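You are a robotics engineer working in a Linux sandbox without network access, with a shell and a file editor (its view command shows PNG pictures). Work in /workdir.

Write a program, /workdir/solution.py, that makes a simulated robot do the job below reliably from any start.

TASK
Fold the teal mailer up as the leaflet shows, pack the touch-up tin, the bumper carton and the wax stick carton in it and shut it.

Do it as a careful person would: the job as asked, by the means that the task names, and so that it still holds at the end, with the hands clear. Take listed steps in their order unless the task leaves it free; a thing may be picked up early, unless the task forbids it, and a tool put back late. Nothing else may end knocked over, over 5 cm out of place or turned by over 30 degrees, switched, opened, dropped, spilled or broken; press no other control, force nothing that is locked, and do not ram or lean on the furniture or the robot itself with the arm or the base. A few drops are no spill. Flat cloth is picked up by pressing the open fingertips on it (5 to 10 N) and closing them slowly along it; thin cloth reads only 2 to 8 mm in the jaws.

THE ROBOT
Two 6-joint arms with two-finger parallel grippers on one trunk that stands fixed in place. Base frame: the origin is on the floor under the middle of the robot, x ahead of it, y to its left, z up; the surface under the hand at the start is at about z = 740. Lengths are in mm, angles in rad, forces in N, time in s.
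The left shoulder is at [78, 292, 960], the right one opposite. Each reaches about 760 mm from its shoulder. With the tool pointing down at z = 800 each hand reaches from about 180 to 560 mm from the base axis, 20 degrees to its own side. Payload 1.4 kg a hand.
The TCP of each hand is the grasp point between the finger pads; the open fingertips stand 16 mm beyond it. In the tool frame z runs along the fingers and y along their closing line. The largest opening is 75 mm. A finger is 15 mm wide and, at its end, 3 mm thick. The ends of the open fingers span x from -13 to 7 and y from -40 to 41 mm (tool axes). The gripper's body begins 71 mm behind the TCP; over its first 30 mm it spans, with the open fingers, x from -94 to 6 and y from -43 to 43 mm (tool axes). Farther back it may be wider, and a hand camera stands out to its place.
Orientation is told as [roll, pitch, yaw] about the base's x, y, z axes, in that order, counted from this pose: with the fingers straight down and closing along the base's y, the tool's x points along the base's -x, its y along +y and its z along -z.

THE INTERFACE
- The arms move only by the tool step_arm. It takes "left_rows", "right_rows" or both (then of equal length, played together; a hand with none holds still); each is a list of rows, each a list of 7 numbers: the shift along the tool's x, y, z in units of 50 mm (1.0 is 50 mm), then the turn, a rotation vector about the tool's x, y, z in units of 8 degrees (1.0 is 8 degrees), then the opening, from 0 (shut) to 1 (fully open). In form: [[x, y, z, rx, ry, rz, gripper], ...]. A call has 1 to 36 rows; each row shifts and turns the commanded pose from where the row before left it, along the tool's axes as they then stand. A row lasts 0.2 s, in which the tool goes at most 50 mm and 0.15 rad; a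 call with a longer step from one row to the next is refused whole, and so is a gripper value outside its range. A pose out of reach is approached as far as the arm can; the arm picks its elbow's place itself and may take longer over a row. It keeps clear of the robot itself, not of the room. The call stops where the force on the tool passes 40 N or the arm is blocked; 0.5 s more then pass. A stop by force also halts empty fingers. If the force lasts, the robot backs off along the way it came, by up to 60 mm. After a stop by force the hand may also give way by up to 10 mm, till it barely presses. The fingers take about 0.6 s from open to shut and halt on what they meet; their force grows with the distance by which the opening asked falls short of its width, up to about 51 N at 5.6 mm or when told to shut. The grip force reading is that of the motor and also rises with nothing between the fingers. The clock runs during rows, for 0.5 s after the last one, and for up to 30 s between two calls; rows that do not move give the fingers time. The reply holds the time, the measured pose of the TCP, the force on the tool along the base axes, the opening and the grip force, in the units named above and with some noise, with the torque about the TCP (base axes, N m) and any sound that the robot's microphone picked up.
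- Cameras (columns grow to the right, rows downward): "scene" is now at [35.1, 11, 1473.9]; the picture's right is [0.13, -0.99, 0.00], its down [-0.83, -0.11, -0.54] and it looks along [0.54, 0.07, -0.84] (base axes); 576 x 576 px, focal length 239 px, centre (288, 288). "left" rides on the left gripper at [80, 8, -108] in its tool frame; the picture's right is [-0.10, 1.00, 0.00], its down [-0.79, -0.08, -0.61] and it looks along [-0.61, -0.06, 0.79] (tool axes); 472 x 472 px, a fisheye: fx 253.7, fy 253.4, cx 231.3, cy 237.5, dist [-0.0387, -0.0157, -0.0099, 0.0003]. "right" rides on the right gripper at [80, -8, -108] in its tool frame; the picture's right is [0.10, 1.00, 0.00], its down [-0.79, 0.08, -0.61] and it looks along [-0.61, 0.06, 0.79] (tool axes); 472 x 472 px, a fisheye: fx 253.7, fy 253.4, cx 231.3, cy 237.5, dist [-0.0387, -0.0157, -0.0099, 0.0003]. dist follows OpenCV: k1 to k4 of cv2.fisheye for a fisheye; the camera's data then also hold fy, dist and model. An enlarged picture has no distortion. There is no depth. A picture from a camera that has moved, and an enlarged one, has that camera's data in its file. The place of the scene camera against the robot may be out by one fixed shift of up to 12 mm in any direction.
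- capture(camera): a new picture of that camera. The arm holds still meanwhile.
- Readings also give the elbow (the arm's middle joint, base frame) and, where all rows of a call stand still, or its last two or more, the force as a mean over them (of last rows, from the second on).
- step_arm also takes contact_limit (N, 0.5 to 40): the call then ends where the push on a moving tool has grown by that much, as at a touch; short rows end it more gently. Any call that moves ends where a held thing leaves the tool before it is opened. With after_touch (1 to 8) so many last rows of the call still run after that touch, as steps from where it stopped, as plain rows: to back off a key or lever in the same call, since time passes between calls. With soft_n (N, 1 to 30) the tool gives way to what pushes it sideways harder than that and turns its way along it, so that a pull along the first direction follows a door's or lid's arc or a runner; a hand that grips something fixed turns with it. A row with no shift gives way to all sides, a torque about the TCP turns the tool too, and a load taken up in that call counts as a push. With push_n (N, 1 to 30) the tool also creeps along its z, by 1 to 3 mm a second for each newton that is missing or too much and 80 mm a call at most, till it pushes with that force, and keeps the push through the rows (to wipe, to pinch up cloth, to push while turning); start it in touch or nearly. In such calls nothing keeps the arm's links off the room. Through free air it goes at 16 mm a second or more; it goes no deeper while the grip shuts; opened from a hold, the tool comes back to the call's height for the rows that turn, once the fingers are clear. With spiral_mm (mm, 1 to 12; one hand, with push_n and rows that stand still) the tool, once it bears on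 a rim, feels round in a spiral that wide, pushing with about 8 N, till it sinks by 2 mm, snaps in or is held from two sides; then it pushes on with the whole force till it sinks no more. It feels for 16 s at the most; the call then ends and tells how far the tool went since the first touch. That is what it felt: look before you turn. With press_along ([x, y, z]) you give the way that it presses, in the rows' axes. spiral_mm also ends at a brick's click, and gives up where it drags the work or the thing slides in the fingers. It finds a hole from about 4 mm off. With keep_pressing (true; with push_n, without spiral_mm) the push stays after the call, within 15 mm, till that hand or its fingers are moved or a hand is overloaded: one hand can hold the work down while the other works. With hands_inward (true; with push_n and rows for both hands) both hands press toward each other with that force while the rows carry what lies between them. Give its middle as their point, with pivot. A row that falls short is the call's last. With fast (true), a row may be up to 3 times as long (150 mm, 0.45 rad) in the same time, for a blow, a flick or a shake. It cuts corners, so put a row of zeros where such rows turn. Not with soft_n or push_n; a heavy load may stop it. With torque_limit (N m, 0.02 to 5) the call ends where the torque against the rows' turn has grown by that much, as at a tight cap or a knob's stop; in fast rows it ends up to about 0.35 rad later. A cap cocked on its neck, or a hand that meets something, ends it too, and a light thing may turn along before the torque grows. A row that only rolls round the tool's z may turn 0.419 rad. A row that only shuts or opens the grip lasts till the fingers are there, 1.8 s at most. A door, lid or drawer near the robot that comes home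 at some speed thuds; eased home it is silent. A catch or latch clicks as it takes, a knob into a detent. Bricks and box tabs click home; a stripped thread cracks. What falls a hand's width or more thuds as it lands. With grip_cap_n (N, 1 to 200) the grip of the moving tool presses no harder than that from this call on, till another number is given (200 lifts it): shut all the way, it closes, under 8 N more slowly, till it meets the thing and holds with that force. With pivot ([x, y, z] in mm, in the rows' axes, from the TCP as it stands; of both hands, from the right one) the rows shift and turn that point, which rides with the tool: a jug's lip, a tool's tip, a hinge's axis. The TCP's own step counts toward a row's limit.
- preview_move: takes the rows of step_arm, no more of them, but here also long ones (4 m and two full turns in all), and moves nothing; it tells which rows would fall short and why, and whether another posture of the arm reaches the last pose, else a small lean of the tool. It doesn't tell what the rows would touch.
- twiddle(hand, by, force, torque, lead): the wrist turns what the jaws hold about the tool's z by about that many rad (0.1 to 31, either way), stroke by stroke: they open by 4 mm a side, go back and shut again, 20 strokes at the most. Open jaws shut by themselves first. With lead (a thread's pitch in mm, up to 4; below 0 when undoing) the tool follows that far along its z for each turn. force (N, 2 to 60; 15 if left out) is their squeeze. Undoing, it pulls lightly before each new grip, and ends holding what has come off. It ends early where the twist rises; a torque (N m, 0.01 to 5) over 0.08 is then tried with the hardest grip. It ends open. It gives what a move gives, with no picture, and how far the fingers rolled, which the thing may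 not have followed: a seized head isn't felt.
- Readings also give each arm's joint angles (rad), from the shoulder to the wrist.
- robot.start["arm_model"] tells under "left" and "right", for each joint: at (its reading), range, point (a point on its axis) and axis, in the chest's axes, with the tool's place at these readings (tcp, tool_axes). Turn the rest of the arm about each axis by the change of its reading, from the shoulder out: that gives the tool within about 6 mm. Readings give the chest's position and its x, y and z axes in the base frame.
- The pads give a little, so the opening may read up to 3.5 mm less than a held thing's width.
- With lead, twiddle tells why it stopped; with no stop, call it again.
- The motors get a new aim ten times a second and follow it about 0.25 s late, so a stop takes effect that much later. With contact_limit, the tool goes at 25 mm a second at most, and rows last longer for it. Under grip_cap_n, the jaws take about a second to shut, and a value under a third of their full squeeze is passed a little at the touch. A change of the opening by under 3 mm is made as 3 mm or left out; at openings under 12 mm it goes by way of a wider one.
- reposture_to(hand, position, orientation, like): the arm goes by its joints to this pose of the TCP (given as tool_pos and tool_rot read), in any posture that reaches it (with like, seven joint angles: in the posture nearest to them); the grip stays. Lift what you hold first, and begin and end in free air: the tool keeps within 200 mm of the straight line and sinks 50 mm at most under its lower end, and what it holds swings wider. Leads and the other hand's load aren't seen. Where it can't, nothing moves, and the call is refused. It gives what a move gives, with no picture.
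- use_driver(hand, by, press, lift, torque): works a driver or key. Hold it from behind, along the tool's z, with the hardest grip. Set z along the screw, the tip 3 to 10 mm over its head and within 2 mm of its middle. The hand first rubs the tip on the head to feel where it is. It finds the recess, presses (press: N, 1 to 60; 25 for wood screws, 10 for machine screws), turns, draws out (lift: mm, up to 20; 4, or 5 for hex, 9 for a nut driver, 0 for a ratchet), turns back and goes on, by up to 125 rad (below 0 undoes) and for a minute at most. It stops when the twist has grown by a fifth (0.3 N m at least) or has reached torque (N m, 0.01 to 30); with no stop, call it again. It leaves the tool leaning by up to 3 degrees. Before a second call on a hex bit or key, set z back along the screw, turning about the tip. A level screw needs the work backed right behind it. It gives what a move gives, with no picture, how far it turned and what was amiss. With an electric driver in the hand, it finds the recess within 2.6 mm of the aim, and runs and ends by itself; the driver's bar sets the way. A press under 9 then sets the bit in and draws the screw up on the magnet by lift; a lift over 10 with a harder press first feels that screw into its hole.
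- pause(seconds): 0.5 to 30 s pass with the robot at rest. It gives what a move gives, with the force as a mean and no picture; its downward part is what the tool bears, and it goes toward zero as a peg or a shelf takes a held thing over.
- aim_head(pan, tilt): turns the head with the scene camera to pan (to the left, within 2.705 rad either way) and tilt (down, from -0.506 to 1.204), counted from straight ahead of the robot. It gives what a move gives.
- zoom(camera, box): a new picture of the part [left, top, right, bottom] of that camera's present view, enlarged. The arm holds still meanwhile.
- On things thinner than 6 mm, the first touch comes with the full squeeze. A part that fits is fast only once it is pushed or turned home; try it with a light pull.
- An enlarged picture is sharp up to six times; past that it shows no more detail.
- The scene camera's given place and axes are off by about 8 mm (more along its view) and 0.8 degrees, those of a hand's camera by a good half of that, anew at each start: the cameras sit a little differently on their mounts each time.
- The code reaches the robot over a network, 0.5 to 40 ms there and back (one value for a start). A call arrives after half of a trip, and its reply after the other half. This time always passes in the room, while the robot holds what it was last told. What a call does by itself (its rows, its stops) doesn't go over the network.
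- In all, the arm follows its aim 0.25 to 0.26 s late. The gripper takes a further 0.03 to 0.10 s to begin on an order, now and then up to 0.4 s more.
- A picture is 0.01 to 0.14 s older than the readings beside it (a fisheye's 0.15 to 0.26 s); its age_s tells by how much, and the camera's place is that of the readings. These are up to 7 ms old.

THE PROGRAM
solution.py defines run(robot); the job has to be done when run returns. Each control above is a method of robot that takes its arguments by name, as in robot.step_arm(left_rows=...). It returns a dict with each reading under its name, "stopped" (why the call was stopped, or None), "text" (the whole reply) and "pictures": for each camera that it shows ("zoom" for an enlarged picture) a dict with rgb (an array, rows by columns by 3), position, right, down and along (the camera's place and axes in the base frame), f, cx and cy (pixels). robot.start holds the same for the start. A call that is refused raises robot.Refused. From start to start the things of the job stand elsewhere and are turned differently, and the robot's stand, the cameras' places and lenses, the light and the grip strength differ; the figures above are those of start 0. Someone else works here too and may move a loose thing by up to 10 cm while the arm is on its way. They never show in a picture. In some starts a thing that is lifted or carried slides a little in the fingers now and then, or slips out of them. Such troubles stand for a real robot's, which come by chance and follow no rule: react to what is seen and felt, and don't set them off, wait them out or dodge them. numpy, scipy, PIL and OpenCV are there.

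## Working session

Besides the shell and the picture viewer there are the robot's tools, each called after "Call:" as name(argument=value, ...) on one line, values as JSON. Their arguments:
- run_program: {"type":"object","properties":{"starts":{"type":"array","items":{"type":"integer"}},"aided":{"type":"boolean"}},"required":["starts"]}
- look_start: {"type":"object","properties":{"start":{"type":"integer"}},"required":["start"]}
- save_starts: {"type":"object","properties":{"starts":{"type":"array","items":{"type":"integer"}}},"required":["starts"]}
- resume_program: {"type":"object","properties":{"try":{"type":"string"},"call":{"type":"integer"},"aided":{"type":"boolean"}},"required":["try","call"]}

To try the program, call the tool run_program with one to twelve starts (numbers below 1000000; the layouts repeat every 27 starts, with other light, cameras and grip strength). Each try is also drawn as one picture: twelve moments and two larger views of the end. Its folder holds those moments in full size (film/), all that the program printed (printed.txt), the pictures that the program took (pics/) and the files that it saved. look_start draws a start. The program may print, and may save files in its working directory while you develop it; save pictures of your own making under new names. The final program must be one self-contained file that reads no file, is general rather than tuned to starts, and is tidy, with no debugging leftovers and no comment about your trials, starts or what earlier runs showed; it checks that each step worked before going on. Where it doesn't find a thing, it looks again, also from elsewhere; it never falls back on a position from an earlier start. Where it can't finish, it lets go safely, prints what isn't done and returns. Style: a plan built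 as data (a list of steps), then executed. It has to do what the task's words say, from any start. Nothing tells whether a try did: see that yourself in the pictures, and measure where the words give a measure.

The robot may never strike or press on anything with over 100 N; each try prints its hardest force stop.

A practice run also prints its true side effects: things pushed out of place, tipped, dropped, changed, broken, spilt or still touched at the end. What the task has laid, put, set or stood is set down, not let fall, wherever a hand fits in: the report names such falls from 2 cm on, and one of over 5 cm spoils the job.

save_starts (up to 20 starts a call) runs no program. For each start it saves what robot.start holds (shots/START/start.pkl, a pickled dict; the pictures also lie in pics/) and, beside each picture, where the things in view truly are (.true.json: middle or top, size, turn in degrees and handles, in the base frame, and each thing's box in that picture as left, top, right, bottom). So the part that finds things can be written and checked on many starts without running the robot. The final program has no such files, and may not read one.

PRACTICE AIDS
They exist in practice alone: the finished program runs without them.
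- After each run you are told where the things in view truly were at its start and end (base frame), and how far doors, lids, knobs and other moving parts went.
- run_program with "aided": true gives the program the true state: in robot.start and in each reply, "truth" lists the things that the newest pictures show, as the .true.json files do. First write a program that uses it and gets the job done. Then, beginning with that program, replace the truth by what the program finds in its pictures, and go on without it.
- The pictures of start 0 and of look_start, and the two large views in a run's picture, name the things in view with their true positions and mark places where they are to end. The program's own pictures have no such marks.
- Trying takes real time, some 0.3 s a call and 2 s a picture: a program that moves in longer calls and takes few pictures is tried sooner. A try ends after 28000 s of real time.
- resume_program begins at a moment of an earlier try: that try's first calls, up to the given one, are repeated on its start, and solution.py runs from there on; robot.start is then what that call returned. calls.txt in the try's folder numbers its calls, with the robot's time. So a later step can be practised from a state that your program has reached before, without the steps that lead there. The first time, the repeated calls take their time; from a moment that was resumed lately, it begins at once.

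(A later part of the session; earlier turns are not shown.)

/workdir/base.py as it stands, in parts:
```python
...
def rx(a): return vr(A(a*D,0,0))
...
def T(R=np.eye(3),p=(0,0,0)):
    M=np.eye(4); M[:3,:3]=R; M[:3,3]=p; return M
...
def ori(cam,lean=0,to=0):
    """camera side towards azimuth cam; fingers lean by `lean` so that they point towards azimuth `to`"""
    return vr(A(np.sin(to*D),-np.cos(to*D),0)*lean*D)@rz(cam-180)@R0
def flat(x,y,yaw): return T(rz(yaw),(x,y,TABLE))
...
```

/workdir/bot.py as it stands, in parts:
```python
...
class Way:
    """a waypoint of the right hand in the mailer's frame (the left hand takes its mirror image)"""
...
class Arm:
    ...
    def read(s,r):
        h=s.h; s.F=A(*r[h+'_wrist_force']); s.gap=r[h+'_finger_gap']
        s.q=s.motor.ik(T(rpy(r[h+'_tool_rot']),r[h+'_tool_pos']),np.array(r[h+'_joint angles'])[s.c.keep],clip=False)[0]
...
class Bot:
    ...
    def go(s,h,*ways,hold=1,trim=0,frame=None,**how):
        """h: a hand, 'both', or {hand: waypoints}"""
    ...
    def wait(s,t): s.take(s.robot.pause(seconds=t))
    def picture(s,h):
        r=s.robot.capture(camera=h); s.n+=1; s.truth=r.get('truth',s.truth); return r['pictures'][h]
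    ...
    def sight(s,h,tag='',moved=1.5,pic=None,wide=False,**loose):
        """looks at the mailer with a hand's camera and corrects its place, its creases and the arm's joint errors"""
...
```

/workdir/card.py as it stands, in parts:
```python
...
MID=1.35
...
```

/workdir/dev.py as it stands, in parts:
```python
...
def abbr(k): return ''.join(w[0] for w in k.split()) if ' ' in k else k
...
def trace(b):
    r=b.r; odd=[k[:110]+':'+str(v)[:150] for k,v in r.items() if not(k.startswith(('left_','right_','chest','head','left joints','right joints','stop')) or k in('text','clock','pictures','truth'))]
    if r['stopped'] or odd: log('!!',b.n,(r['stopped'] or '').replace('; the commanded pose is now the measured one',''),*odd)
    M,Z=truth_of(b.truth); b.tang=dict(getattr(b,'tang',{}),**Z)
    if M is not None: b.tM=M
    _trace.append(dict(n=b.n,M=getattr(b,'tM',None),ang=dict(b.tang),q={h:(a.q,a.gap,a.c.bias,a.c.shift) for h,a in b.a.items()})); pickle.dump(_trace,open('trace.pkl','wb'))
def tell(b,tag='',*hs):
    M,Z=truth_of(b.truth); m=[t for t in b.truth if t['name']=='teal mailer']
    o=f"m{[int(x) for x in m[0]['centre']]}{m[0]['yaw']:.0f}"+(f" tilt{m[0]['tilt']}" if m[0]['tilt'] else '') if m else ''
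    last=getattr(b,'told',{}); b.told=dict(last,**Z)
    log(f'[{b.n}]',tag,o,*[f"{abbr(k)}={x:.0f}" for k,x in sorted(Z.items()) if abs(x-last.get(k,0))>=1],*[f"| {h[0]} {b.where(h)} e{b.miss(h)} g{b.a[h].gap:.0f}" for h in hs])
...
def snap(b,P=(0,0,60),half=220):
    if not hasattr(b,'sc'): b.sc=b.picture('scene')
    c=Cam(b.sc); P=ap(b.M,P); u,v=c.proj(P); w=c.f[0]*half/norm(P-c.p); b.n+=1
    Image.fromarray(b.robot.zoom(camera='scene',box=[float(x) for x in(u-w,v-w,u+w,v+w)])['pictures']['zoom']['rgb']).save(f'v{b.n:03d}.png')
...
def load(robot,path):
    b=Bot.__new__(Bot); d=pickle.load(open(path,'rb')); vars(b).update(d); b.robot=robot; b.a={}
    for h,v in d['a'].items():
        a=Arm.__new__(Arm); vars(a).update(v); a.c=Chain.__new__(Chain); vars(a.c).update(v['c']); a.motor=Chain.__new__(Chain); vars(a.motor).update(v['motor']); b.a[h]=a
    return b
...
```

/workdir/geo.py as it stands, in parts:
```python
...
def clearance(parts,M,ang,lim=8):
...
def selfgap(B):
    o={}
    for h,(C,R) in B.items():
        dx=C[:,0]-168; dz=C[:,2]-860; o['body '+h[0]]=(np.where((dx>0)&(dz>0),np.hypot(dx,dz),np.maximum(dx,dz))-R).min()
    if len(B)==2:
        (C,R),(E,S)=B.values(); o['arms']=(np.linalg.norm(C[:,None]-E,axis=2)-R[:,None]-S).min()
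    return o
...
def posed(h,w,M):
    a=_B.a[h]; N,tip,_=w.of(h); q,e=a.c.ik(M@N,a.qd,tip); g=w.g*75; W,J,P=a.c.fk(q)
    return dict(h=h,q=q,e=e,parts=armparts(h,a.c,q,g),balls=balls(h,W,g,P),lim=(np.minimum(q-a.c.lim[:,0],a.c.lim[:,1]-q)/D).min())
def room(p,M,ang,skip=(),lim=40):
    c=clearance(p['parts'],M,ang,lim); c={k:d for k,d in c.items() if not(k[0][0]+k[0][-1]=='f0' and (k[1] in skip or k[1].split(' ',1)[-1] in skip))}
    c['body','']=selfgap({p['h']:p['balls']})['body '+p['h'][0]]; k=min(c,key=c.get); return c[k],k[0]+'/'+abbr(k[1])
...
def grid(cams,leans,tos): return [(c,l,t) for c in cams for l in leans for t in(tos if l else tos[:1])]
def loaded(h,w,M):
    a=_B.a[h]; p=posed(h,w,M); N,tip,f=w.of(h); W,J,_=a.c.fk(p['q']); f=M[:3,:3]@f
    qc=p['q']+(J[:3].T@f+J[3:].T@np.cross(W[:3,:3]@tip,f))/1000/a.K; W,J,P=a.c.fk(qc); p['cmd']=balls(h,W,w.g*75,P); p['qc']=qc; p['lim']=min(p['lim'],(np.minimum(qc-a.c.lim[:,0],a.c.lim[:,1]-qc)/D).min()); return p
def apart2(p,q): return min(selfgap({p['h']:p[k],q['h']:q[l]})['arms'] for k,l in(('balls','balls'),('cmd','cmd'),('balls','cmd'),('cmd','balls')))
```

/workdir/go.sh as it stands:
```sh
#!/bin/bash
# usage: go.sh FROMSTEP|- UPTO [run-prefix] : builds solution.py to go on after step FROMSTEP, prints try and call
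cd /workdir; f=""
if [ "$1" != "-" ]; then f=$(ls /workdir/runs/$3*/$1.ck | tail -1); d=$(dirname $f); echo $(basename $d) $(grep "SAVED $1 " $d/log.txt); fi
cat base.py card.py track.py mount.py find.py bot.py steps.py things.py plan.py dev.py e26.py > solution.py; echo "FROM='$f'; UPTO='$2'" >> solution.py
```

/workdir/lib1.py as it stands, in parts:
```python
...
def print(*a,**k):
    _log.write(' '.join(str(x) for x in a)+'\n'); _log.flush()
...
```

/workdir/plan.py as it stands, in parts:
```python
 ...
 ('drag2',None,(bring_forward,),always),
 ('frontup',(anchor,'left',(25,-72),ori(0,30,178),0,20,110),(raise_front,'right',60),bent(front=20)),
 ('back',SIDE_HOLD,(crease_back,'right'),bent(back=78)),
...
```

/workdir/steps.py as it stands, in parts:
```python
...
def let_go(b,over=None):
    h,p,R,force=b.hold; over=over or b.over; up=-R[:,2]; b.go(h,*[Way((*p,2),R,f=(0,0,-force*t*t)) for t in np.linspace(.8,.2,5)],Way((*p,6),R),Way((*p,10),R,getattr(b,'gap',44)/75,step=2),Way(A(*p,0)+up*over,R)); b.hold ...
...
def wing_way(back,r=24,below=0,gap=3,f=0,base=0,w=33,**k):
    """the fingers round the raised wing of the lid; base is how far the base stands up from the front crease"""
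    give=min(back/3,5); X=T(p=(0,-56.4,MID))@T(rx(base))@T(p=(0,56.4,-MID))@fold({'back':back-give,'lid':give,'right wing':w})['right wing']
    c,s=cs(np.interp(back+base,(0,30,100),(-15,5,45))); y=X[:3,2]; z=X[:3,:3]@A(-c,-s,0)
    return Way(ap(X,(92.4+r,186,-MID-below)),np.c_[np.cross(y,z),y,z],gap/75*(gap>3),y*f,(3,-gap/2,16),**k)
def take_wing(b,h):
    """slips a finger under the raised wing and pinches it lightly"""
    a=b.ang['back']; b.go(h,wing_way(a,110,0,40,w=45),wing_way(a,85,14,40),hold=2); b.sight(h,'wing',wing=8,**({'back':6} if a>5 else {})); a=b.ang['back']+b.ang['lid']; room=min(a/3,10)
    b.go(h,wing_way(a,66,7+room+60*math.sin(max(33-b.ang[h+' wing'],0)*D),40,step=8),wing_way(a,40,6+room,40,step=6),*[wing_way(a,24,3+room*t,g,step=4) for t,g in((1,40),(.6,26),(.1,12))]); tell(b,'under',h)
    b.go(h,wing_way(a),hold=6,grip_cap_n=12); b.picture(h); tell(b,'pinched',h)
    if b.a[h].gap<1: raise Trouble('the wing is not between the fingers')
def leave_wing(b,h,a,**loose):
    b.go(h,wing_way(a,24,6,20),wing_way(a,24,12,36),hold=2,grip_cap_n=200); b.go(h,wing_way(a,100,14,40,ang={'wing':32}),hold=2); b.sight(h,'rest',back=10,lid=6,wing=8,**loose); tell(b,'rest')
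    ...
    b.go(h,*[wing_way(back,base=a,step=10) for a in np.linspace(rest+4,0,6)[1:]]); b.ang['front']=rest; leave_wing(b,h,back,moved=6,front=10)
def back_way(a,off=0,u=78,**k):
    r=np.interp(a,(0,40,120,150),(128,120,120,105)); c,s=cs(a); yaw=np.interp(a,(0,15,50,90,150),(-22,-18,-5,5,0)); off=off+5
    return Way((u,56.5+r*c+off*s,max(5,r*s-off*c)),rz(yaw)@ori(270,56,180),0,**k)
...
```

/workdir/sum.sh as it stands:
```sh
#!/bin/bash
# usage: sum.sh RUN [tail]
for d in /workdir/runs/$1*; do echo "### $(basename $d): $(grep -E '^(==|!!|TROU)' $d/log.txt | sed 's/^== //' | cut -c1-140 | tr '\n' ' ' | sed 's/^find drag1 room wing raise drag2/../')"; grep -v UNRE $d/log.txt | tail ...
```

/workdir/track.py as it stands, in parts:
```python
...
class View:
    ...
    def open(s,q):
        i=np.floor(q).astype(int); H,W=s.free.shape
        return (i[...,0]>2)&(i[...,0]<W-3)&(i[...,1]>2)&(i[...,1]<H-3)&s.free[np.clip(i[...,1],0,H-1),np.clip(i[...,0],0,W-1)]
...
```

View /tmp/a.png

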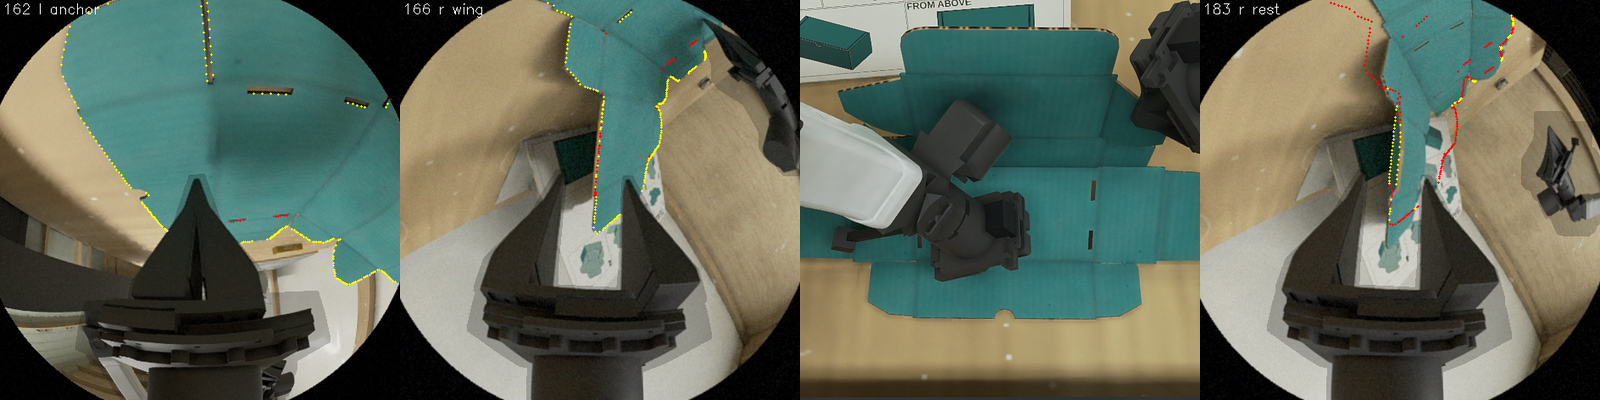

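View /workdir/runs/087_start11/film.png

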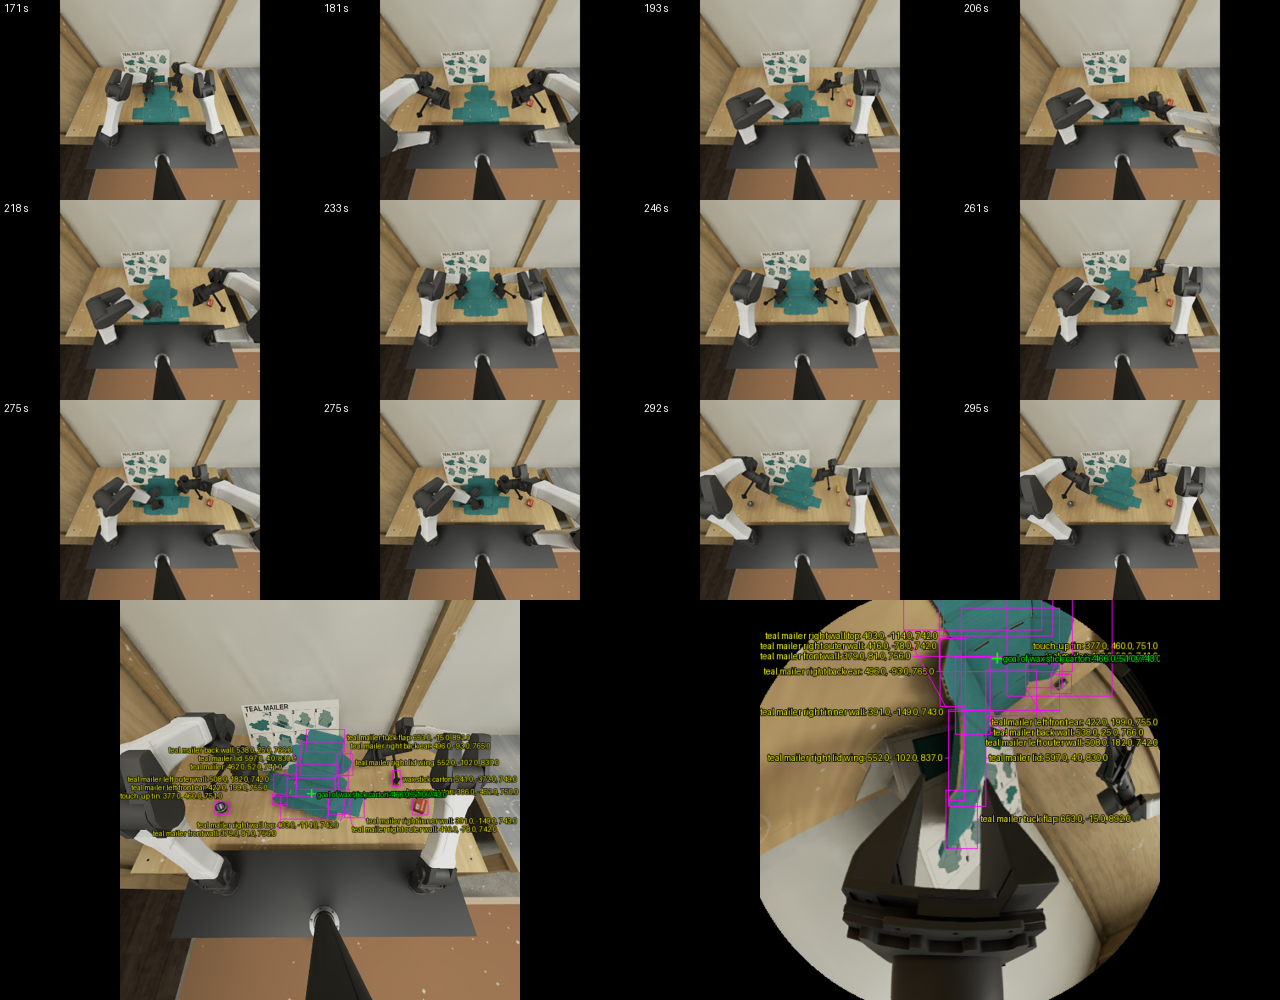

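```bash
cd /workdir && sed -n 70,200p geo.py; python3 -c "
import pickle,numpy as np
for t in pickle.load(open('runs/087_start11/trace.pkl','rb')): M=t['M']; print(t['n'],M[:2,3].round(),round(np.degrees(np.arctan2(M[1,0],M[0,0]))),t['ang']['front'],t['ang']['back'])"; tail -25 runs/087_start11/calls.txt | cut -c1-150
```

```text
    b=Bot(Fake()); b.place(M); b.ang.update(ang); worst={}; cnt=[0]
    def take(r):
        b.n+=1
        for a in b.a.values(): a.q=a.qd; a.gap=a.g*75
    def check(b):
        cnt[0]+=1
        if cnt[0]%every: return
        B={}
        for h,a in b.a.items():
            W,J,P=a.c.fk(a.qc); B[h]=balls(h,W,a.g*75,P); parts=armparts(h,a.c,a.qd,a.g*75)
            for (k,n),d in clearance(parts,b.M,b.ang,lim).items():
                if not(k[0]+k[-1]=='f0' and (n in ok or n.split(' ',1)[-1] in ok)): worst[h[0]+':'+k+'/'+abbr(n)]=min(d,worst.get(h[0]+':'+k+'/'+abbr(n),99))
            m=np.minimum(a.qd-a.c.lim[:,0],a.c.lim[:,1]-a.qd)/D
            if m.min()<5: k=f'{h[0]}:J{m.argmin()+1}'; worst[k]=min(m.min(),worst.get(k,99))
            x=max(V[:,0].max() for V in parts.values())
            if x>600: worst[h[0]+':far']=max(x,worst.get(h[0]+':far',0))
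        for k,d in selfgap(B).items():
            if d<35: worst[k]=min(d,worst.get(k,99))
    def shot(tag): FRAMES.append((tag,faces(b.M,b.ang,{h:{k:v for k,v in armparts(h,a.c,a.qd,a.g*75).items() if k!='upper'} for h,a in b.a.items()}),b.M))
    def tell_(b,tag='',*h):
        if worst: print(tag,*[f'{k}={d:.0f}' for k,d in worst.items()])
        worst.clear(); shot(str(tag))
    b.take=take; b.picture=lambda h:None; b.sight=lambda h,tag='',**k:tell_(b,'see '+tag); tell=tell_; snap=save=lambda *a,**k:None; planned=lambda b:None
    if pre: pre(b)
    planned=check; fn(b); tell_(b,'end'); return b
def show(idx=None,az=140,el=25,cols=4,half=230,S=380,c=(0,0,90)):
    fr=FRAMES if idx is None else [FRAMES[i] for i in idx]
    sheet([draw(F,ap(M,c),az,el,half,S,t) for t,F,M in fr],cols)
_B=Bot(Fake())
def posed(h,w,M):
    a=_B.a[h]; N,tip,_=w.of(h); q,e=a.c.ik(M@N,a.qd,tip); g=w.g*75; W,J,P=a.c.fk(q)
    return dict(h=h,q=q,e=e,parts=armparts(h,a.c,q,g),balls=balls(h,W,g,P),lim=(np.minimum(q-a.c.lim[:,0],a.c.lim[:,1]-q)/D).min())
def room(p,M,ang,skip=(),lim=40):
    c=clearance(p['parts'],M,ang,lim); c={k:d for k,d in c.items() if not(k[0][0]+k[0][-1]=='f0' and (k[1] in skip or k[1].split(' ',1)[-1] in skip))}
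    c['body','']=selfgap({p['h']:p['balls']})['body '+p['h'][0]]; k=min(c,key=c.get); return c[k],k[0]+'/'+abbr(k[1])
def apart(p,q): return selfgap({p['h']:p['balls'],q['h']:q['balls']})['arms']
def picture(ps,M,ang,tag=''): FRAMES.append((tag,faces(M,ang,{p['h']:{k:v for k,v in p['parts'].items() if k!='upper'} for p in ps}),M))
def plan(h,stages,M,grid,other=(),turn=32,own=(),top=1,cap=30):
    """stages: [(tag,ang,fn(R)->Way or list)], grid: [(cam,lean,to)] -> the chain of orientations with the most room"""
    Rs=[ori(*g) for g in grid]; Q=Rot.from_matrix(np.array(Rs)).as_quat(); dist=2*np.arccos(np.clip(np.abs(Q@Q.T),0,1))/D; S=[]; why=[]
    for tag,an,fn in stages:
        s=[];w=[]
        for R in Rs:
            p=posed(h,fn(R),M)
            if p['e']>1: s.append(-99); w.append('reach'); continue
            c=clearance(p['parts'],M,an,cap); c={k[0]+'/'+abbr(k[1]):(d*3+cap*.8 if k[1].split(' ',1)[-1] in own and k[0][0]+k[0][-1]=='f0' or k[1] in own and k[0][0]+k[0][-1]=='f0' else d*1.5 if k[0][0]+k[0][-1]=='f0' else d) for k,d in c.items()}
            c['body']=selfgap({h:p['balls']})['body '+h[0]]; c['lim']=p['lim']*2; c['cap']=cap
            for o in other: c['arms']=min(apart(p,o)/1.5,c.get('arms',99))
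            k=min(c,key=c.get); s.append(c[k]); w.append(k)
        S.append(s); why.append(w)
    S=np.array(S); cost=np.exp(-S/5); V=cost[0]; back=[]
    for c in cost[1:]:
        X=V[:,None]+np.where(dist>turn,1e9,dist*1e-4); back.append(X.argmin(0)); V=X.min(0)+c
    for j in np.argsort(V)[:top]:
        path=[j]
        for B in back[::-1]: path.insert(0,B[path[0]])
        print(*[f'{st[0]}:{grid[i]} {S[n,i]:.0f} {why[n][i]};' for n,(st,i) in enumerate(zip(stages,path))])
    return [grid[i] for i in path]
def grid(cams,leans,tos): return [(c,l,t) for c in cams for l in leans for t in(tos if l else tos[:1])]
def loaded(h,w,M):
    a=_B.a[h]; p=posed(h,w,M); N,tip,f=w.of(h); W,J,_=a.c.fk(p['q']); f=M[:3,:3]@f
    qc=p['q']+(J[:3].T@f+J[3:].T@np.cross(W[:3,:3]@tip,f))/1000/a.K; W,J,P=a.c.fk(qc); p['cmd']=balls(h,W,w.g*75,P); p['qc']=qc; p['lim']=min(p['lim'],(np.minimum(qc-a.c.lim[:,0],a.c.lim[:,1]-qc)/D).min()); return p
def apart2(p,q): return min(selfgap({p['h']:p[k],q['h']:q[l]})['arms'] for k,l in(('balls','balls'),('cmd','cmd'),('balls','cmd'),('cmd','balls')))
160 [400.   4.] -89 0.1 43.3
161 [400.   4.] -89 0.1 40.4
163 [400.   4.] -89 0.1 40.4
164 [400.   4.] -89 0.0 40.4
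165 [400.   4.] -89 0.1 40.4
167 [400.   4.] -89 0.1 40.4
168 [400.   4.] -89 0.0 39.3
170 [398.   4.] -89 15.0 48.8
172 [379.   2.] -91 47.9 47.3
176 [379.   1.] -91 48.0 47.3
177 [393.   1.] -91 26.1 47.8
178 [399.  10.] -95 25.4 47.4
179 [400.  10.] -96 25.4 47.3
180 [462.  52.] -110 24.9 44.5
181 [462.  52.] -109 24.9 44.7
182 [462.  52.] -109 24.9 44.7
159 248.5 s capture
160 250.3 s step_arm
161 254.2 s step_arm
162 254.3 s capture
163 255.7 s step_arm
164 258.6 s step_arm
165 261.4 s step_arm
166 261.4 s capture
167 265.6 s step_arm
168 267.5 s step_arm
169 267.5 s capture
170 270.7 s step_arm
171 270.7 s capture
172 275.1 s step_arm
173 275.1 s capture
174 275.1 s capture
175 275.2 s zoom
176 279.9 s pause
177 281.6 s step_arm
178 285.0 s step_arm
179 288.1 s step_arm
180 291.8 s step_arm
181 293.1 s step_arm
182 294.9 s step_arm
183 294.9 s capture
```

```bash
cd /workdir && cat > d21.py <<'E'
import geo; from geo import *
res=[]
for u in(25,0,-20):
  for g in grid((330,345,0,15),(22,30,38),(130,145,160,178)):
    w=[]
    for x in(392,408):
        M0=flat(x,0,-90); base=50; M=M0@T(p=(0,-56.4,MID))@T(rx(base))@T(p=(0,56.4,-MID)); an={'front':base,'back':48,'right wing':33}
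        L=loaded('left',Way((u,-72,2),ori(*g),0,(0,0,-20)),M0); Rr=posed('right',wing_way(36,base=58),M0)
        r=room(L,M,an,('front',),60); w.append((round(r[0]),r[1],round(apart2(L,dict(Rr,cmd=Rr['balls']))),round(selfgap({'left':L['cmd']})['body l']),round(L['lim']),round(L['e'])))
    res.append((min(min(x[0],x[2]/2,x[3],x[4]*2) for x in w),u,g,w))
for r in sorted(res,key=lambda r:-r[0])[:10]: print(r)
print([r for r in res if r[1]==25 and r[2]==(0,30,178)])
E
python3 d21.py
```

```text
(11, 25, (0, 22, 130), [(11, 'f+0/base', 75, 30, 49, 0), (11, 'f+0/base', 75, 44, 51, 0)])
(11, 25, (0, 22, 145), [(11, 'f+0/base', 78, 35, 48, 0), (11, 'f+0/base', 78, 49, 51, 0)])
(11, 25, (0, 22, 160), [(11, 'f+0/base', 79, 43, 50, 0), (11, 'f+0/base', 80, 58, 53, 0)])
(11, 25, (0, 30, 130), [(11, 'f+0/base', 101, 17, 40, 0), (11, 'f+0/base', 101, 31, 42, 0)])
(11, 25, (0, 30, 145), [(11, 'f+0/base', 105, 22, 39, 0), (11, 'f+0/base', 105, 35, 41, 0)])
(11, 25, (0, 30, 160), [(11, 'f+0/base', 107, 32, 41, 0), (11, 'f+0/base', 107, 46, 44, 0)])
(11, 25, (0, 38, 160), [(11, 'f+0/base', 134, 22, 33, 0), (11, 'f+0/base', 135, 36, 36, 0)])
(11, 0, (0, 22, 130), [(11, 'f+0/base', 57, 31, 54, 0), (11, 'f+0/base', 57, 45, 57, 0)])
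(11, 0, (0, 22, 145), [(11, 'f+0/base', 57, 36, 53, 0), (11, 'f+0/base', 57, 50, 56, 0)])
(11, 0, (0, 22, 160), [(11, 'f+0/base', 56, 44, 55, 0), (11, 'f+0/base', 57, 58, 58, 0)])
[(10, 25, (0, 30, 178), [(10, 'f+0/base', 106, 52, 48, 0), (10, 'f+0/base', 107, 67, 51, 0)])]
```

```bash
cd /workdir && cat > d21.py <<'E'
import geo; from geo import *
res=[]
for u in(25,0):
  for g in grid((345,0),(22,30),(130,145,160,178)):
    w=[]
    for x in(392,408):
        M0=flat(x,0,-90); base=50; M=M0@T(p=(0,-56.4,MID))@T(rx(base))@T(p=(0,56.4,-MID)); an={'front':base,'back':48,'right wing':33}
        L=loaded('left',Way((u,-72,2),ori(*g),0,(0,0,-20)),M0); Rr=posed('right',wing_way(36,base=58),M0)
        L['parts']={k:v for k,v in L['parts'].items() if k[:2] not in('f+','f-')}
        c=clearance(L['parts'],M,an,70); c={k:d for k,d in c.items() if k[1]!='front'}; ks=sorted(c,key=c.get)[:2]
        w.append(([(k[0]+'/'+abbr(k[1]),round(c[k])) for k in ks],round(selfgap({'left':L['cmd']})['body l'])))
    print(u,g,w)
E
python3 d21.py
```

```text
25 (345, 22, 130) [([('rail/back', 35), ('rail/base', 38)], 35), ([('rail/back', 35), ('rail/base', 38)], 49)]
25 (345, 22, 145) [([('rail/back', 31), ('rail/base', 32)], 40), ([('rail/back', 31), ('rail/base', 32)], 54)]
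25 (345, 22, 160) [([('rail/lid', 25), ('rail/back', 25)], 49), ([('rail/lid', 25), ('rail/back', 25)], 64)]
25 (345, 22, 178) [([('wrist2/lid', 8), ('rail/back', 13)], 65), ([('wrist2/lid', 8), ('rail/back', 13)], 80)]
25 (345, 30, 130) [([('rail/base', 40), ('rail/lo', 40)], 21), ([('rail/base', 40), ('rail/lo', 40)], 34)]
25 (345, 30, 145) [([('rail/base', 32), ('rail/lo', 35)], 27), ([('rail/base', 32), ('rail/lo', 35)], 41)]
25 (345, 30, 160) [([('rail/base', 25), ('rail/back', 28)], 38), ([('rail/base', 25), ('rail/back', 28)], 53)]
25 (345, 30, 178) [([('wrist2/lid', 9), ('rail/back', 13)], 59), ([('wrist2/lid', 9), ('rail/back', 13)], 74)]
25 (0, 22, 130) [([('rail/base', 36), ('cam/lo', 46)], 30), ([('rail/base', 36), ('cam/lo', 46)], 44)]
25 (0, 22, 145) [([('rail/base', 32), ('cam/lo', 40)], 35), ([('rail/base', 32), ('cam/lo', 40)], 49)]
25 (0, 22, 160) [([('rail/base', 24), ('wrist2/lid', 34)], 43), ([('rail/base', 24), ('wrist2/lid', 34)], 58)]
25 (0, 22, 178) [([('wrist2/lid', 16), ('rail/base', 18)], 58), ([('wrist2/lid', 16), ('rail/base', 18)], 73)]
25 (0, 30, 130) [([('rail/base', 40), ('cam/lo', 47)], 17), ([('rail/base', 40), ('cam/lo', 47)], 31)]
25 (0, 30, 145) [([('rail/base', 32), ('cam/lo', 38)], 22), ([('rail/base', 32), ('cam/lo', 38)], 35)]
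25 (0, 30, 160) [([('rail/base', 25), ('cam/lo', 31)], 32), ([('rail/base', 25), ('cam/lo', 31)], 46)]
25 (0, 30, 178) [([('rail/base', 17), ('wrist2/lid', 18)], 52), ([('rail/base', 17), ('wrist2/lid', 18)], 67)]
0 (345, 22, 130) [([('rail/back', 35), ('rail/base', 38)], 36), ([('rail/back', 35), ('rail/base', 38)], 50)]
0 (345, 22, 145) [([('rail/back', 31), ('rail/base', 32)], 41), ([('rail/back', 31), ('rail/base', 32)], 55)]
0 (345, 22, 160) [([('rail/back', 25), ('rail/lid', 25)], 50), ([('rail/back', 25), ('rail/lid', 25)], 64)]
0 (345, 22, 178) [([('wrist2/lid', 8), ('rail/back', 13)], 65), ([('wrist2/lid', 8), ('rail/back', 13)], 80)]
0 (345, 30, 130) [([('rail/base', 41), ('rail/back', 42)], 22), ([('rail/base', 41), ('rail/back', 42)], 36)]
0 (345, 30, 145) [([('rail/base', 32), ('rail/back', 35)], 28), ([('rail/base', 32), ('rail/back', 35)], 42)]
0 (345, 30, 160) [([('rail/base', 25), ('rail/back', 28)], 39), ([('rail/base', 25), ('rail/back', 28)], 53)]
0 (345, 30, 178) [([('wrist2/lid', 10), ('rail/back', 13)], 59), ([('wrist2/lid', 10), ('rail/back', 13)], 74)]
0 (0, 22, 130) [([('rail/base', 36), ('cam/lo', 46)], 31), ([('rail/base', 36), ('cam/lo', 46)], 45)]
0 (0, 22, 145) [([('rail/base', 32), ('cam/lo', 40)], 36), ([('rail/base', 32), ('cam/lo', 40)], 50)]
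0 (0, 22, 160) [([('rail/base', 24), ('wrist2/lid', 34)], 44), ([('rail/base', 24), ('cam/lo', 34)], 58)]
0 (0, 22, 178) [([('wrist2/lid', 17), ('rail/base', 18)], 58), ([('wrist2/lid', 16), ('rail/base', 18)], 73)]
0 (0, 30, 130) [([('rail/base', 40), ('cam/lo', 47)], 19), ([('rail/base', 40), ('cam/lo', 47)], 32)]
0 (0, 30, 145) [([('rail/base', 32), ('cam/lo', 38)], 23), ([('rail/base', 32), ('cam/lo', 38)], 37)]
0 (0, 30, 160) [([('rail/base', 25), ('cam/lo', 31)], 33), ([('rail/base', 25), ('cam/lo', 31)], 47)]
0 (0, 30, 178) [([('rail/base', 17), ('wrist2/lid', 18)], 52), ([('rail/base', 17), ('wrist2/lid', 18)], 67)]
```

```bash
cd /workdir && python3 - <<'E'
s=open('steps.py').read()
i=s.index('def leave_wing'); j=s.index('def back_way')
s=s[:i]+'''def leave_wing(b,h,a,base=0):
    b.go(h,wing_way(a,24,6,20,base=base),wing_way(a,24,12,36,base=base),hold=2,grip_cap_n=200); b.go(h,wing_way(a,100,14,40,base=base,ang={'wing':32}),hold=2)
def raise_back(b,h,top):
    """swings the lid and the back wall up by a wing of the lid"""
    take_wing(b,h); now=b.ang['back']; rest=top*.47
    b.go(h,*[wing_way(a,f=2,step=10,ang={'back':a,'wing':33}) for a in np.linspace(now,top,16)[1:]]); b.picture(h); tell(b,top,h)
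    b.wait(3); b.go(h,*[wing_way(a,ang={'back':a}) for a in np.linspace(top,rest,6)[1:]]); leave_wing(b,h,rest); b.sight(h,'rest',back=10,lid=6,wing=8); tell(b,'rest')
def raise_front(b,h,top):
    """the front wall is held flat while the rest of the blank swings up round its crease; laid down again, it stands up"""
    take_wing(b,h); back=b.ang['back']; rest=top*.4
    for lo,hi in((0,25),(25,top)): b.go(h,*[wing_way(back-min(a/3,6),f=1.5,base=a,step=10) for a in np.linspace(lo,hi,7)[1:]]); b.picture(h); tell(b,hi,h)
    snap(b); b.wait(4); b.go(h,*[wing_way(back+4,base=a) for a in np.linspace(top,rest,4)[1:]]); leave_wing(b,h,back+4,rest); tell(b,'left',h); let_go(b); b.held=None; b.ang['front']=rest; tell(b,'down')
    b.sight(OTHER[h],'rest',moved=6,front=10,back=6); tell(b,'rest')
'''+s[j:]
open('steps.py','w').write(s)
s=open('plan.py').read()
s=s.replace("(25,-72),ori(0,30,178),0,20,110)","(10,-72),ori(0,24,158),0,20,110)")
open('plan.py','w').write(s)
E
./go.sh drag2 end 086
```

```text
086_start11 SAVED drag2 159
```

Call:
resume_program(try="086_start11", call=159, aided=true)

```text
start 11: the program ran to its end; ended at 647 s after 241 calls; force stops 1, the hardest at 40 N; side effects: kit box is still touched; kit box front is still touched; picture: runs/088_start11/film.png
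truly, at the start (base frame, mm): teal mailer middle [264.0, 10.0, 741.0], turned -65.0 degrees; touch-up tin middle [365.0, 314.0, 751.0], turned 30.0 degrees; teal mailer inside top [267.0, 12.0, 743.0], turned -65.0 degrees; bumper carton middle [282.0, -309.0, 750.0], turned -162.0 degrees; wax stick carton middle [519.0, -268.0, 749.0], turned 126.0 degrees; teal mailer back wall middle [346.0, 49.0, 741.0], turned to -0.0 degrees (shut 90.0, open 0.0); teal mailer right inner wall middle [354.0, -183.0, 741.0], turned to 0.0 degrees (shut 90.0, open 0.0); teal mailer right wall top middle [338.0, -149.0, 741.0], turned to 0.0 degrees (shut 90.0, open 0.0); teal mailer left back ear middle [292.0, 161.0, 741.0], turned to 0.0 degrees (shut 90.0, open 0.0); teal mailer lid middle [427.0, 87.0, 741.0], turned to -0.0 degrees (shut 90.0, open 0.0); teal mailer right outer wall middle [322.0, -115.0, 741.0], turned to -0.0 degrees (shut 90.0, open 0.0); teal mailer right front ear middle [236.0, -141.0, 741.0], turned to -0.0 degrees (shut 90.0, open 0.0); teal mailer left lid wing middle [377.0, 193.0, 741.0], turned to 0.0 degrees (shut 90.0, open 0.0); teal mailer left outer wall middle [205.0, 135.0, 741.0], turned to -0.0 degrees (shut 90.0, open 0.0); teal mailer left wall top middle [189.0, 169.0, 741.0], turned to 0.0 degrees (shut 90.0, open 0.0); teal mailer right back ear middle [398.0, -65.0, 741.0], turned to 0.0 degrees (shut 90.0, open 0.0)
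truly, at the end (base frame, mm): teal mailer middle [401.0, 3.0, 741.0], turned -90.0 degrees; teal mailer left front ear middle [367.0, 102.0, 776.0], turned to 89.5 degrees (shut 90.0, open 0.0); teal mailer left outer wall middle [400.0, 106.0, 776.0], turned to 89.6 degrees (shut 90.0, open 0.0); teal mailer left inner wall middle [400.0, 99.0, 778.0], turned to 99.0 degrees (shut 90.0, open 0.0); teal mailer right front ear middle [369.0, -98.0, 776.0], turned to 89.7 degrees (shut 90.0, open 0.0); teal mailer left wall top middle [400.0, 103.0, 811.0], turned to 80.3 degrees (shut 90.0, open 0.0); teal mailer left back ear middle [433.0, 103.0, 776.0], turned to 89.5 degrees (shut 90.0, open 0.0); teal mailer right back ear middle [435.0, -96.0, 776.0], turned to 92.3 degrees (shut 90.0, open 0.0); teal mailer front wall middle [343.0, 2.0, 776.0], turned to 86.6 degrees (shut 90.0, open 0.0); teal mailer right outer wall middle [402.0, -135.0, 742.0], turned to 0.1 degrees (shut 90.0, open 0.0); teal mailer back wall middle [459.0, 3.0, 776.0], turned to 87.6 degrees (shut 90.0, open 0.0); teal mailer right wall top middle [402.0, -173.0, 742.0], turned to -0.1 degrees (shut 90.0, open 0.0); teal mailer left lid wing middle [462.0, 121.0, 865.0], turned to 1.3 degrees (shut 90.0, open 0.0); teal mailer right lid wing middle [454.0, -113.0, 866.0], turned to 24.1 degrees (shut 90.0, open 0.0); teal mailer lid middle [464.0, 3.0, 865.0], turned to -1.0 degrees (shut 90.0, open 0.0); teal mailer right inner wall middle [403.0, -211.0, 742.0], turned to 0.1 degrees (shut 90.0, open 0.0)
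truly, parts that move: teal mailer back wall turns from 90 (shut) to 0 (open) degrees: -0 at the start, -0 to 162 on the way, 87.6 at the end; teal mailer right inner wall turns from 90 (shut) to 0 (open) degrees: 0 at the start, 0 to 0.2 on the way, 0.1 at the end; teal mailer right wall top turns from 90 (shut) to 0 (open) degrees: 0 at the start, -0.2 to 0 on the way, -0.1 at the end; teal mailer left back ear turns from 90 (shut) to 0 (open) degrees: 0 at the start, -77.1 to 147.7 on the way, 89.5 at the end; teal mailer lid turns from 90 (shut) to 0 (open) degrees: -0 at the start, -5.4 to 3.4 on the way, -1 at the end; teal mailer right outer wall turns from 90 (shut) to 0 (open) degrees: -0 at the start, -0.1 to 2.6 on the way, 0.1 at the end; teal mailer right front ear turns from 90 (shut) to 0 (open) degrees: -0 at the start, -76.8 to 157.2 on the way, 89.7 at the end; teal mailer left lid wing turns from 90 (shut) to 0 (open) degrees: 0 at the start, 0 to 2.4 on the way, 1.3 at the end
```

```bash
cd /workdir && rm -f /tmp/a.png; ./sum.sh 088 260
```

```text
### 088_start11: frontup back lean front rbear rfear lbear lfear leftlift sback sfront leftroll !! 376 stopped in row 1 (left hand): the held thing left the tool !! 398  heard:click, click !! 400 stopped in row 2 (left hand): the force on the tool passed its limit at 40 N (the readings are from after the stop) TROUBLE a hand was held up 
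== frontup
[162] see l anchor 153 0.93 [ 2.2  1.7 -2.6]
[164] held [-3.2  4.4 24.4] m[400, 4, 741]-89 back=40 | l [ 15.1 -76.5   0. ] e[ 5.1 -4.5 -2. ] g0
[166] see r wing 195 0.78 [ 1.1 -0.5 -0.2]
[167] under m[400, 4, 742]-89 lid=-0 | r [116.4 153.3  86.7] e[ 1.  -0.5  0.3] g12
[169] pinched m[400, 4, 741]-89 back=39 rw=32 | r [113.4 150.   90.3] e[ 0.2 -1.6  1.3] g3
[171] 25 m[398, 4, 757]-89 tilt16 back=48 front=16 lo=2 lid=-5 ro=2 | r [112.  103.2 152.8] e[-1.2 -4.8 -9.8] g3
[173] 60 m[378, 4, 786]-89 tilt52 front=52 | r [116.6 -17.5 218.7] e[ 3.4 -3.2 -9. ] g3
[179] left m[398, 4, 759]-89 tilt18 back=48 front=18 rw=31 | r [187.4  61.3 179.4] e[ 2.8 -1.5 -1. ] g38
[180] down m[402, 4, 741]-89 back=42 front=21 lo=0 ro=0
[181] see l rest 181 0.99 [-3.3 -1.   0.7]
[181] rest m[402, 4, 741]-89
SAVED frontup 181
== back
[184] see l anchor 144 0.98 [ 1.5 -2.3  2.4]
[186] held [-1.   1.7 25.4] m[402, 4, 742]-89 | l [213.2  -3.8   0.2] e[ 3.2 -3.8 -1.8] g50
[188] see r lid 217 0.86 [-0.6 -3.3 -0.1]
[190] 100 m[402, 4, 742]-89 back=95 lid=3 | r [ 79.8  44.6 119.3] e[1.8 4.  0.3] g0
[192] 114 m[401, 4, 742]-89 back=110 | r [ 74.2  14.3 110.4] e[-3.8 -0.   3.3] g0
[194] 131 m[401, 4, 742]-89 back=128 | r [59.  -8.3 79.9] e[-3.  -3.   1.1] g0
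[196] 139 m[401, 4, 741]-89 back=134 | r [46.1 -2.7 62.4] e[-1.9 -2.1  6.2] g0
[198] 142 m[401, 4, 741]-89 back=136 lid=1 rbe=-1 | r [39.2 13.3 53.2] e[-0.8  1.  12.3] g0
[199] 153 m[401, 4, 741]-89 back=149 lbe=-28 rbe=-28 | r [41.4  0.4 32.4] e[ 1.4 -8.9  0. ] g0
[201] 25.5 160 [ 2.   0.5 17.8] m[401, 4, 741]-89 back=155 lbe=-50 rbe=-50 | r [41.6 -3.2 26.1] e[  1.6 -11.4  -4.6] g0
[203] 26.5 167 [ 1.1 -0.9 17.6] m[401, 4, 741]-89 back=162 lbe=-76 rbe=-76 rw=29 | r [42.1 -6.1 19.2] e[  2.1 -14.3 -11.6] g0
[208] see r rest 194 0.97 [-1.6  5.9  2.1]
[208] rest m[401, 4, 742]-90 lbe=-42 rbe=-42
SAVED back 208
== lean
[210] see r wing 255 0.95 [ 1.5 -0.2 -4.1]
[212] pushed m[401, 4, 746]-90 back=74 li=2 lo=-3 lt=1 lid=-1 rw=22 | r [114.8  80.  126.2] e[ 0.8 -3.3 -2.6] g0
[214] see r rest 301 0.96 [ 0.1 -0.4 -1.5]
[214] rest m[401, 4, 742]-90 li=1 lo=-0 lt=-0 rw=24
SAVED lean 214
== front
[219] see l anchor 210 0.94 [ 1.5  4.9 -0.1]
[221] held [ 0.2  2.4 27.9] m[401, 4, 742]-90 back=82 | l [182.3  -6.9  -3.9] e[ 8.3 -8.9 -5.9] g44
[223] see r front 120 0.94 [ 3.1 -0.4 -1.4]
[225] 90 m[401, 4, 742]-89 front=86 | r [-15.9 -62.5  59.2] e[ 4.1 -1.6  2.2] g0
[226] 140 m[401, 4, 742]-89 front=134 | r [-16.4 -18.8  40.3] e[ 3.6 -3.2  0.2] g0
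[227] 156 m[401, 4, 741]-89 front=149 lfe=-28 rfe=-28 | r [-17.6 -14.5  23.3] e[ 2.4 -5.2 -9.1] g0
[229] 25.5 163 [-5.5 -0.1 22.2] m[401, 4, 741]-89 front=155 lfe=-50 rfe=-50 | r [-18.  -12.5  18.1] e[  2.   -4.3 -12.7] g0
[231] 26.5 170 [-2.3  1.4 19.9] m[401, 4, 741]-89 front=162 lfe=-76 rfe=-76 | r [-18.  -10.6  12.4] e[  2.   -2.4 -18.3] g0
[236] see r rest 257 0.87 [ 0.2  0.2 -1. ]
[236] rest m[401, 4, 742]-89 front=96 lfe=-42 rfe=-42
SAVED front 236
== rbear
[241] see l anchor 145 0.94 [ 3.3 -0.9 -1.1] rbe:-44/-42
[245] held [ 1.3  1.  24.8] m[401, 3, 741]-89 front=84 lbe=-40 lid=-2 | l [51.7 -3.8 -0.5] e[ 1.7 -3.8 -2.5] g74
[247] see r ear 165 0.69 [ 0.1 -2.8  2.6] back:79/81
[247] over m[401, 3, 741]-89 | r [157.2 103.7  53.5] e[-3.3 -2.9 -0.2] g0
[250] 5.507004690873401 m[401, 3, 741]-89 rbe=6 | r [144.7  63.   29.8] e[ 1.1 -0.2  0.3] g0
[252] 90 m[401, 3, 741]-89 rbe=82 | r [108.9  26.6  33.1] e[ 3.6 -3.1 -2.9] g0
[254] 155 m[401, 3, 741]-89 rbe=161 | r [63.  40.2 35.8] e[-1.2  0.3  1.8] g0
[257] see r rest 190 0.68 [-1.7  0.8  1.8]
[257] rest m[401, 3, 741]-89 rbe=93
SAVED rbear 257
== rfear
[259] see r ear 129 0.81 [1.4 3.4 1.6] back:78/81 lid:0/-2
[259] over m[401, 3, 741]-89 | r [ 162.8 -105.2   48.9] e[-0.9 -0.5  0. ] g0
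[262] 7.643078280881852 m[401, 3, 741]-89 rfe=21 | r [142.4 -59.2  26.6] e[-1.  -0.7  3.4] g0
[264] 90 m[401, 3, 741]-89 rfe=80 | r [107.8 -27.7  25.2] e[ 2.5 -1.7 -1.7] g0
[266] 155 m[401, 3, 741]-89 rfe=157 | r [ 64.2 -38.1  26.5] e[ 0.  -1.8  0.8] g0
[269] see r rest 223 0.87 [-0.7 -2.3 -0.4] lid:0/-2
[269] rest m[401, 3, 741]-89 rfe=90
SAVED rfear 269
== lbear
[274] see r anchor 139 0.81 [ 4.   0.3 -0.6] rfe:88/90 rbe:90/93 lid:0/-2
[278] held [ 2.3 -0.2 24.1] m[401, 3, 741]-89 | r [51.7 -5.  -2.3] e[ 1.7 -5.  -4.3] g75
[280] see l ear 201 0.91 [-0.7 -1.9 -1.4] rbe:90/92 rfe:88/90 back:79/81
[280] over m[401, 3, 741]-89 | l [160.1 101.2  50.2] e[-2.8 -5.2  0.9] g0
[283] 8.902058520030032 m[401, 3, 741]-89 lbe=14 | l [144.8  58.3  30.9] e[ 1.6 -2.4  0.9] g0
[285] 90 m[401, 3, 741]-89 lbe=79 | l [111.   26.3  33.6] e[ 5.6 -3.4 -2.4] g0
[287] 155 m[401, 3, 741]-89 back=72 lbe=148 | l [65.2 40.4 37. ] e[1.  0.6 2.9] g0
[290] see l rest 187 0.71 [-1.9 -2.3  2.1] rfe:88/90 rbe:90/92
[290] rest m[401, 3, 741]-89 lbe=84
SAVED lbear 290
== lfear
[292] see l ear 115 0.76 [0.5 2.1 1. ] rfe:88/90 rbe:90/92 back:70/73
[292] over m[401, 3, 741]-89 | l [ 163.4 -109.9   47.6] e[ 0.3 -3.8 -0.1] g0
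[295] 7.912752224057151 m[401, 3, 741]-89 lfe=18 | l [143.7 -61.1  24.7] e[ 0.3 -2.7  1.5] g0
[297] 90 m[401, 3, 741]-89 lfe=77 | l [109.4 -29.2  25.3] e[ 4.1 -3.  -1.7] g0
[299] 155 m[401, 3, 741]-89 lfe=156 | l [ 66.8 -39.9  26.3] e[ 2.6 -3.4  0.4] g0
[302] see l rest 194 0.87 [-0.8 -1.6 -0.4] rfe:88/90 rbe:90/92
[302] rest m[401, 3, 741]-89 lfe=90
SAVED lfear 302
== leftlift
[307] see r anchor 130 0.81 [-1.5  5.1  0.7]
[309] held [-1.1 -2.1 25. ] m[401, 3, 741]-89 | r [ 61.6 -20.4  -0.5] e[ 1.6 -2.4 -2.5] g0
[312] see l lift 152 0.84 [-1.3 -1.2  1.6] front:79/83
[312] bend 1 m[401, 3, 741]-89
[314] in m[401, 3, 741]-89 | l [240.9  -8.    1.2] e[-6.6 -3.   1. ] g75
[317] 19 m[401, 3, 741]-89 li=10 lt=10 | l [238.   -7.3  25.6] e[-5.5 -2.3  1.4] g75
[319] 38 m[401, 3, 741]-89 li=20 lt=15 | l [229.5  -7.6  43.1] e[-3.4 -2.6 -0.8] g68
[321] 56 m[401, 3, 741]-89 li=40 lt=14 | l [214.8  -7.4  58.8] e[-1.7 -2.4 -0.4] g58
[325] see l lift 143 0.81 [-0.2  0.9  0.4]
[325] bend 21 m[401, 3, 741]-89 li=18 lt=-1
SAVED leftlift 326
== sback
[328] see l wall 210 0.88 [ 1.4 -1.1 -0.8]
[335] pushed m[401, 3, 741]-90 back=89 lw=2 tuck=-1 | l [ 79.4  65.7 121. ] e[1.4 2.1 1.2] g0
[337] see l rest 191 0.74 [-0.2 -0.   0.3] lid:0/-2
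[337] rest m[401, 3, 741]-90 lw=1
SAVED sback 338
== sfront
[340] see l wall 193 0.78 [ 0.5 -1.4 -0.2]
[347] pushed m[402, 3, 741]-90 front=92 | l [ 94.  -71.3  49.2] e[ 4.  -3.6 -0.8] g0
[349] see l rest 193 0.78 [-1.5 -1.  -0.5]
[349] rest m[402, 3, 741]-90
SAVED sfront 350
== leftroll
[351] under m[402, 3, 741]-90 li=31 lo=7 lt=7 | l [193.2 -10.9  10.9] e[ 4.  -2.9 -0.5] g0
[356] up [-0.3  1.2 -1.4] m[402, 2, 741]-90 li=25 lo=52 lt=5 | l [154.1 -10.9  73.8] e[ 0.4 -2.9  0.8] g0
[361] upright [-1.5  2.6 -0.6] m[402, 2, 741]-90 lbe=90 li=35 lo=90 lt=15 | l [ 92.9 -10.4  85.4] e[ 3.6 -2.4 -1.8] g34
[365] (92, 17) m[402, 2, 741]-90 li=41 lt=46 | l [79.9 -5.4 78.2] e[-1.2  2.6  2.7] g34
[370] (135, 22) m[402, 2, 741]-90 front=91 li=45 lt=99 | l [ 76.8 -13.2  50.6] e[-3.1 -5.2 -5.5] g26
[374] (141, 48) m[402, 2, 741]-90 li=47 lo=89 lt=98 | l [64.  -5.6 34.2] e[-1.1  2.4  0.2] g38
!! 376 stopped in row 1 (left hand): the held thing left the tool
[378] (163, 48) m[402, 2, 741]-90 li=78 lt=88 | l [81.4 -6.3 21.7] e[ 0.4  1.7 -3.2] g24
380 pinch [90.0, 70.4, 109.7, 89.6, 89.6] 90.9 87.2 [99.5 -7.6 23.5] 8.8 26.9
384 26 [90.0, 70.4, 109.7, 89.6, 89.6] 90.9 86.9 [99.4 -8.4 21.8] 8.8 24.7
386 22 [90.0, 70.4, 109.6, 89.6, 89.6] 90.9 86.9 [99.4 -9.  21.1] 8.8 24.1
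388 18 [90.0, 71.2, 108.9, 89.6, 89.6] 90.9 86.9 [99.1 -9.2 20.4] 8.8 24.4
391 pinch [89.9, 71.2, 108.9, 89.5, 89.5] 87.2 86.7 [100.  -10.2  23.5] 8.5 53.6
395 26 [90.0, 70.2, 109.8, 89.6, 89.6] 86.4 86.7 [ 99.8 -10.8  21.7] 8.8 19.7
397 22 [89.9, 71.7, 108.4, 89.5, 89.5] 86.4 86.7 [ 99.5 -11.3  20.5] 8.8 20.3
!! 398  heard:click, click
399 18 [89.7, 80.1, 100.2, 89.5, 89.5] 86.4 86.7 [ 99.6 -12.4  18.9] 8.8 20.9
!! 400 stopped in row 2 (left hand): the force on the tool passed its limit at 40 N (the readings are from after the stop)
TROUBLE a hand was held up
```

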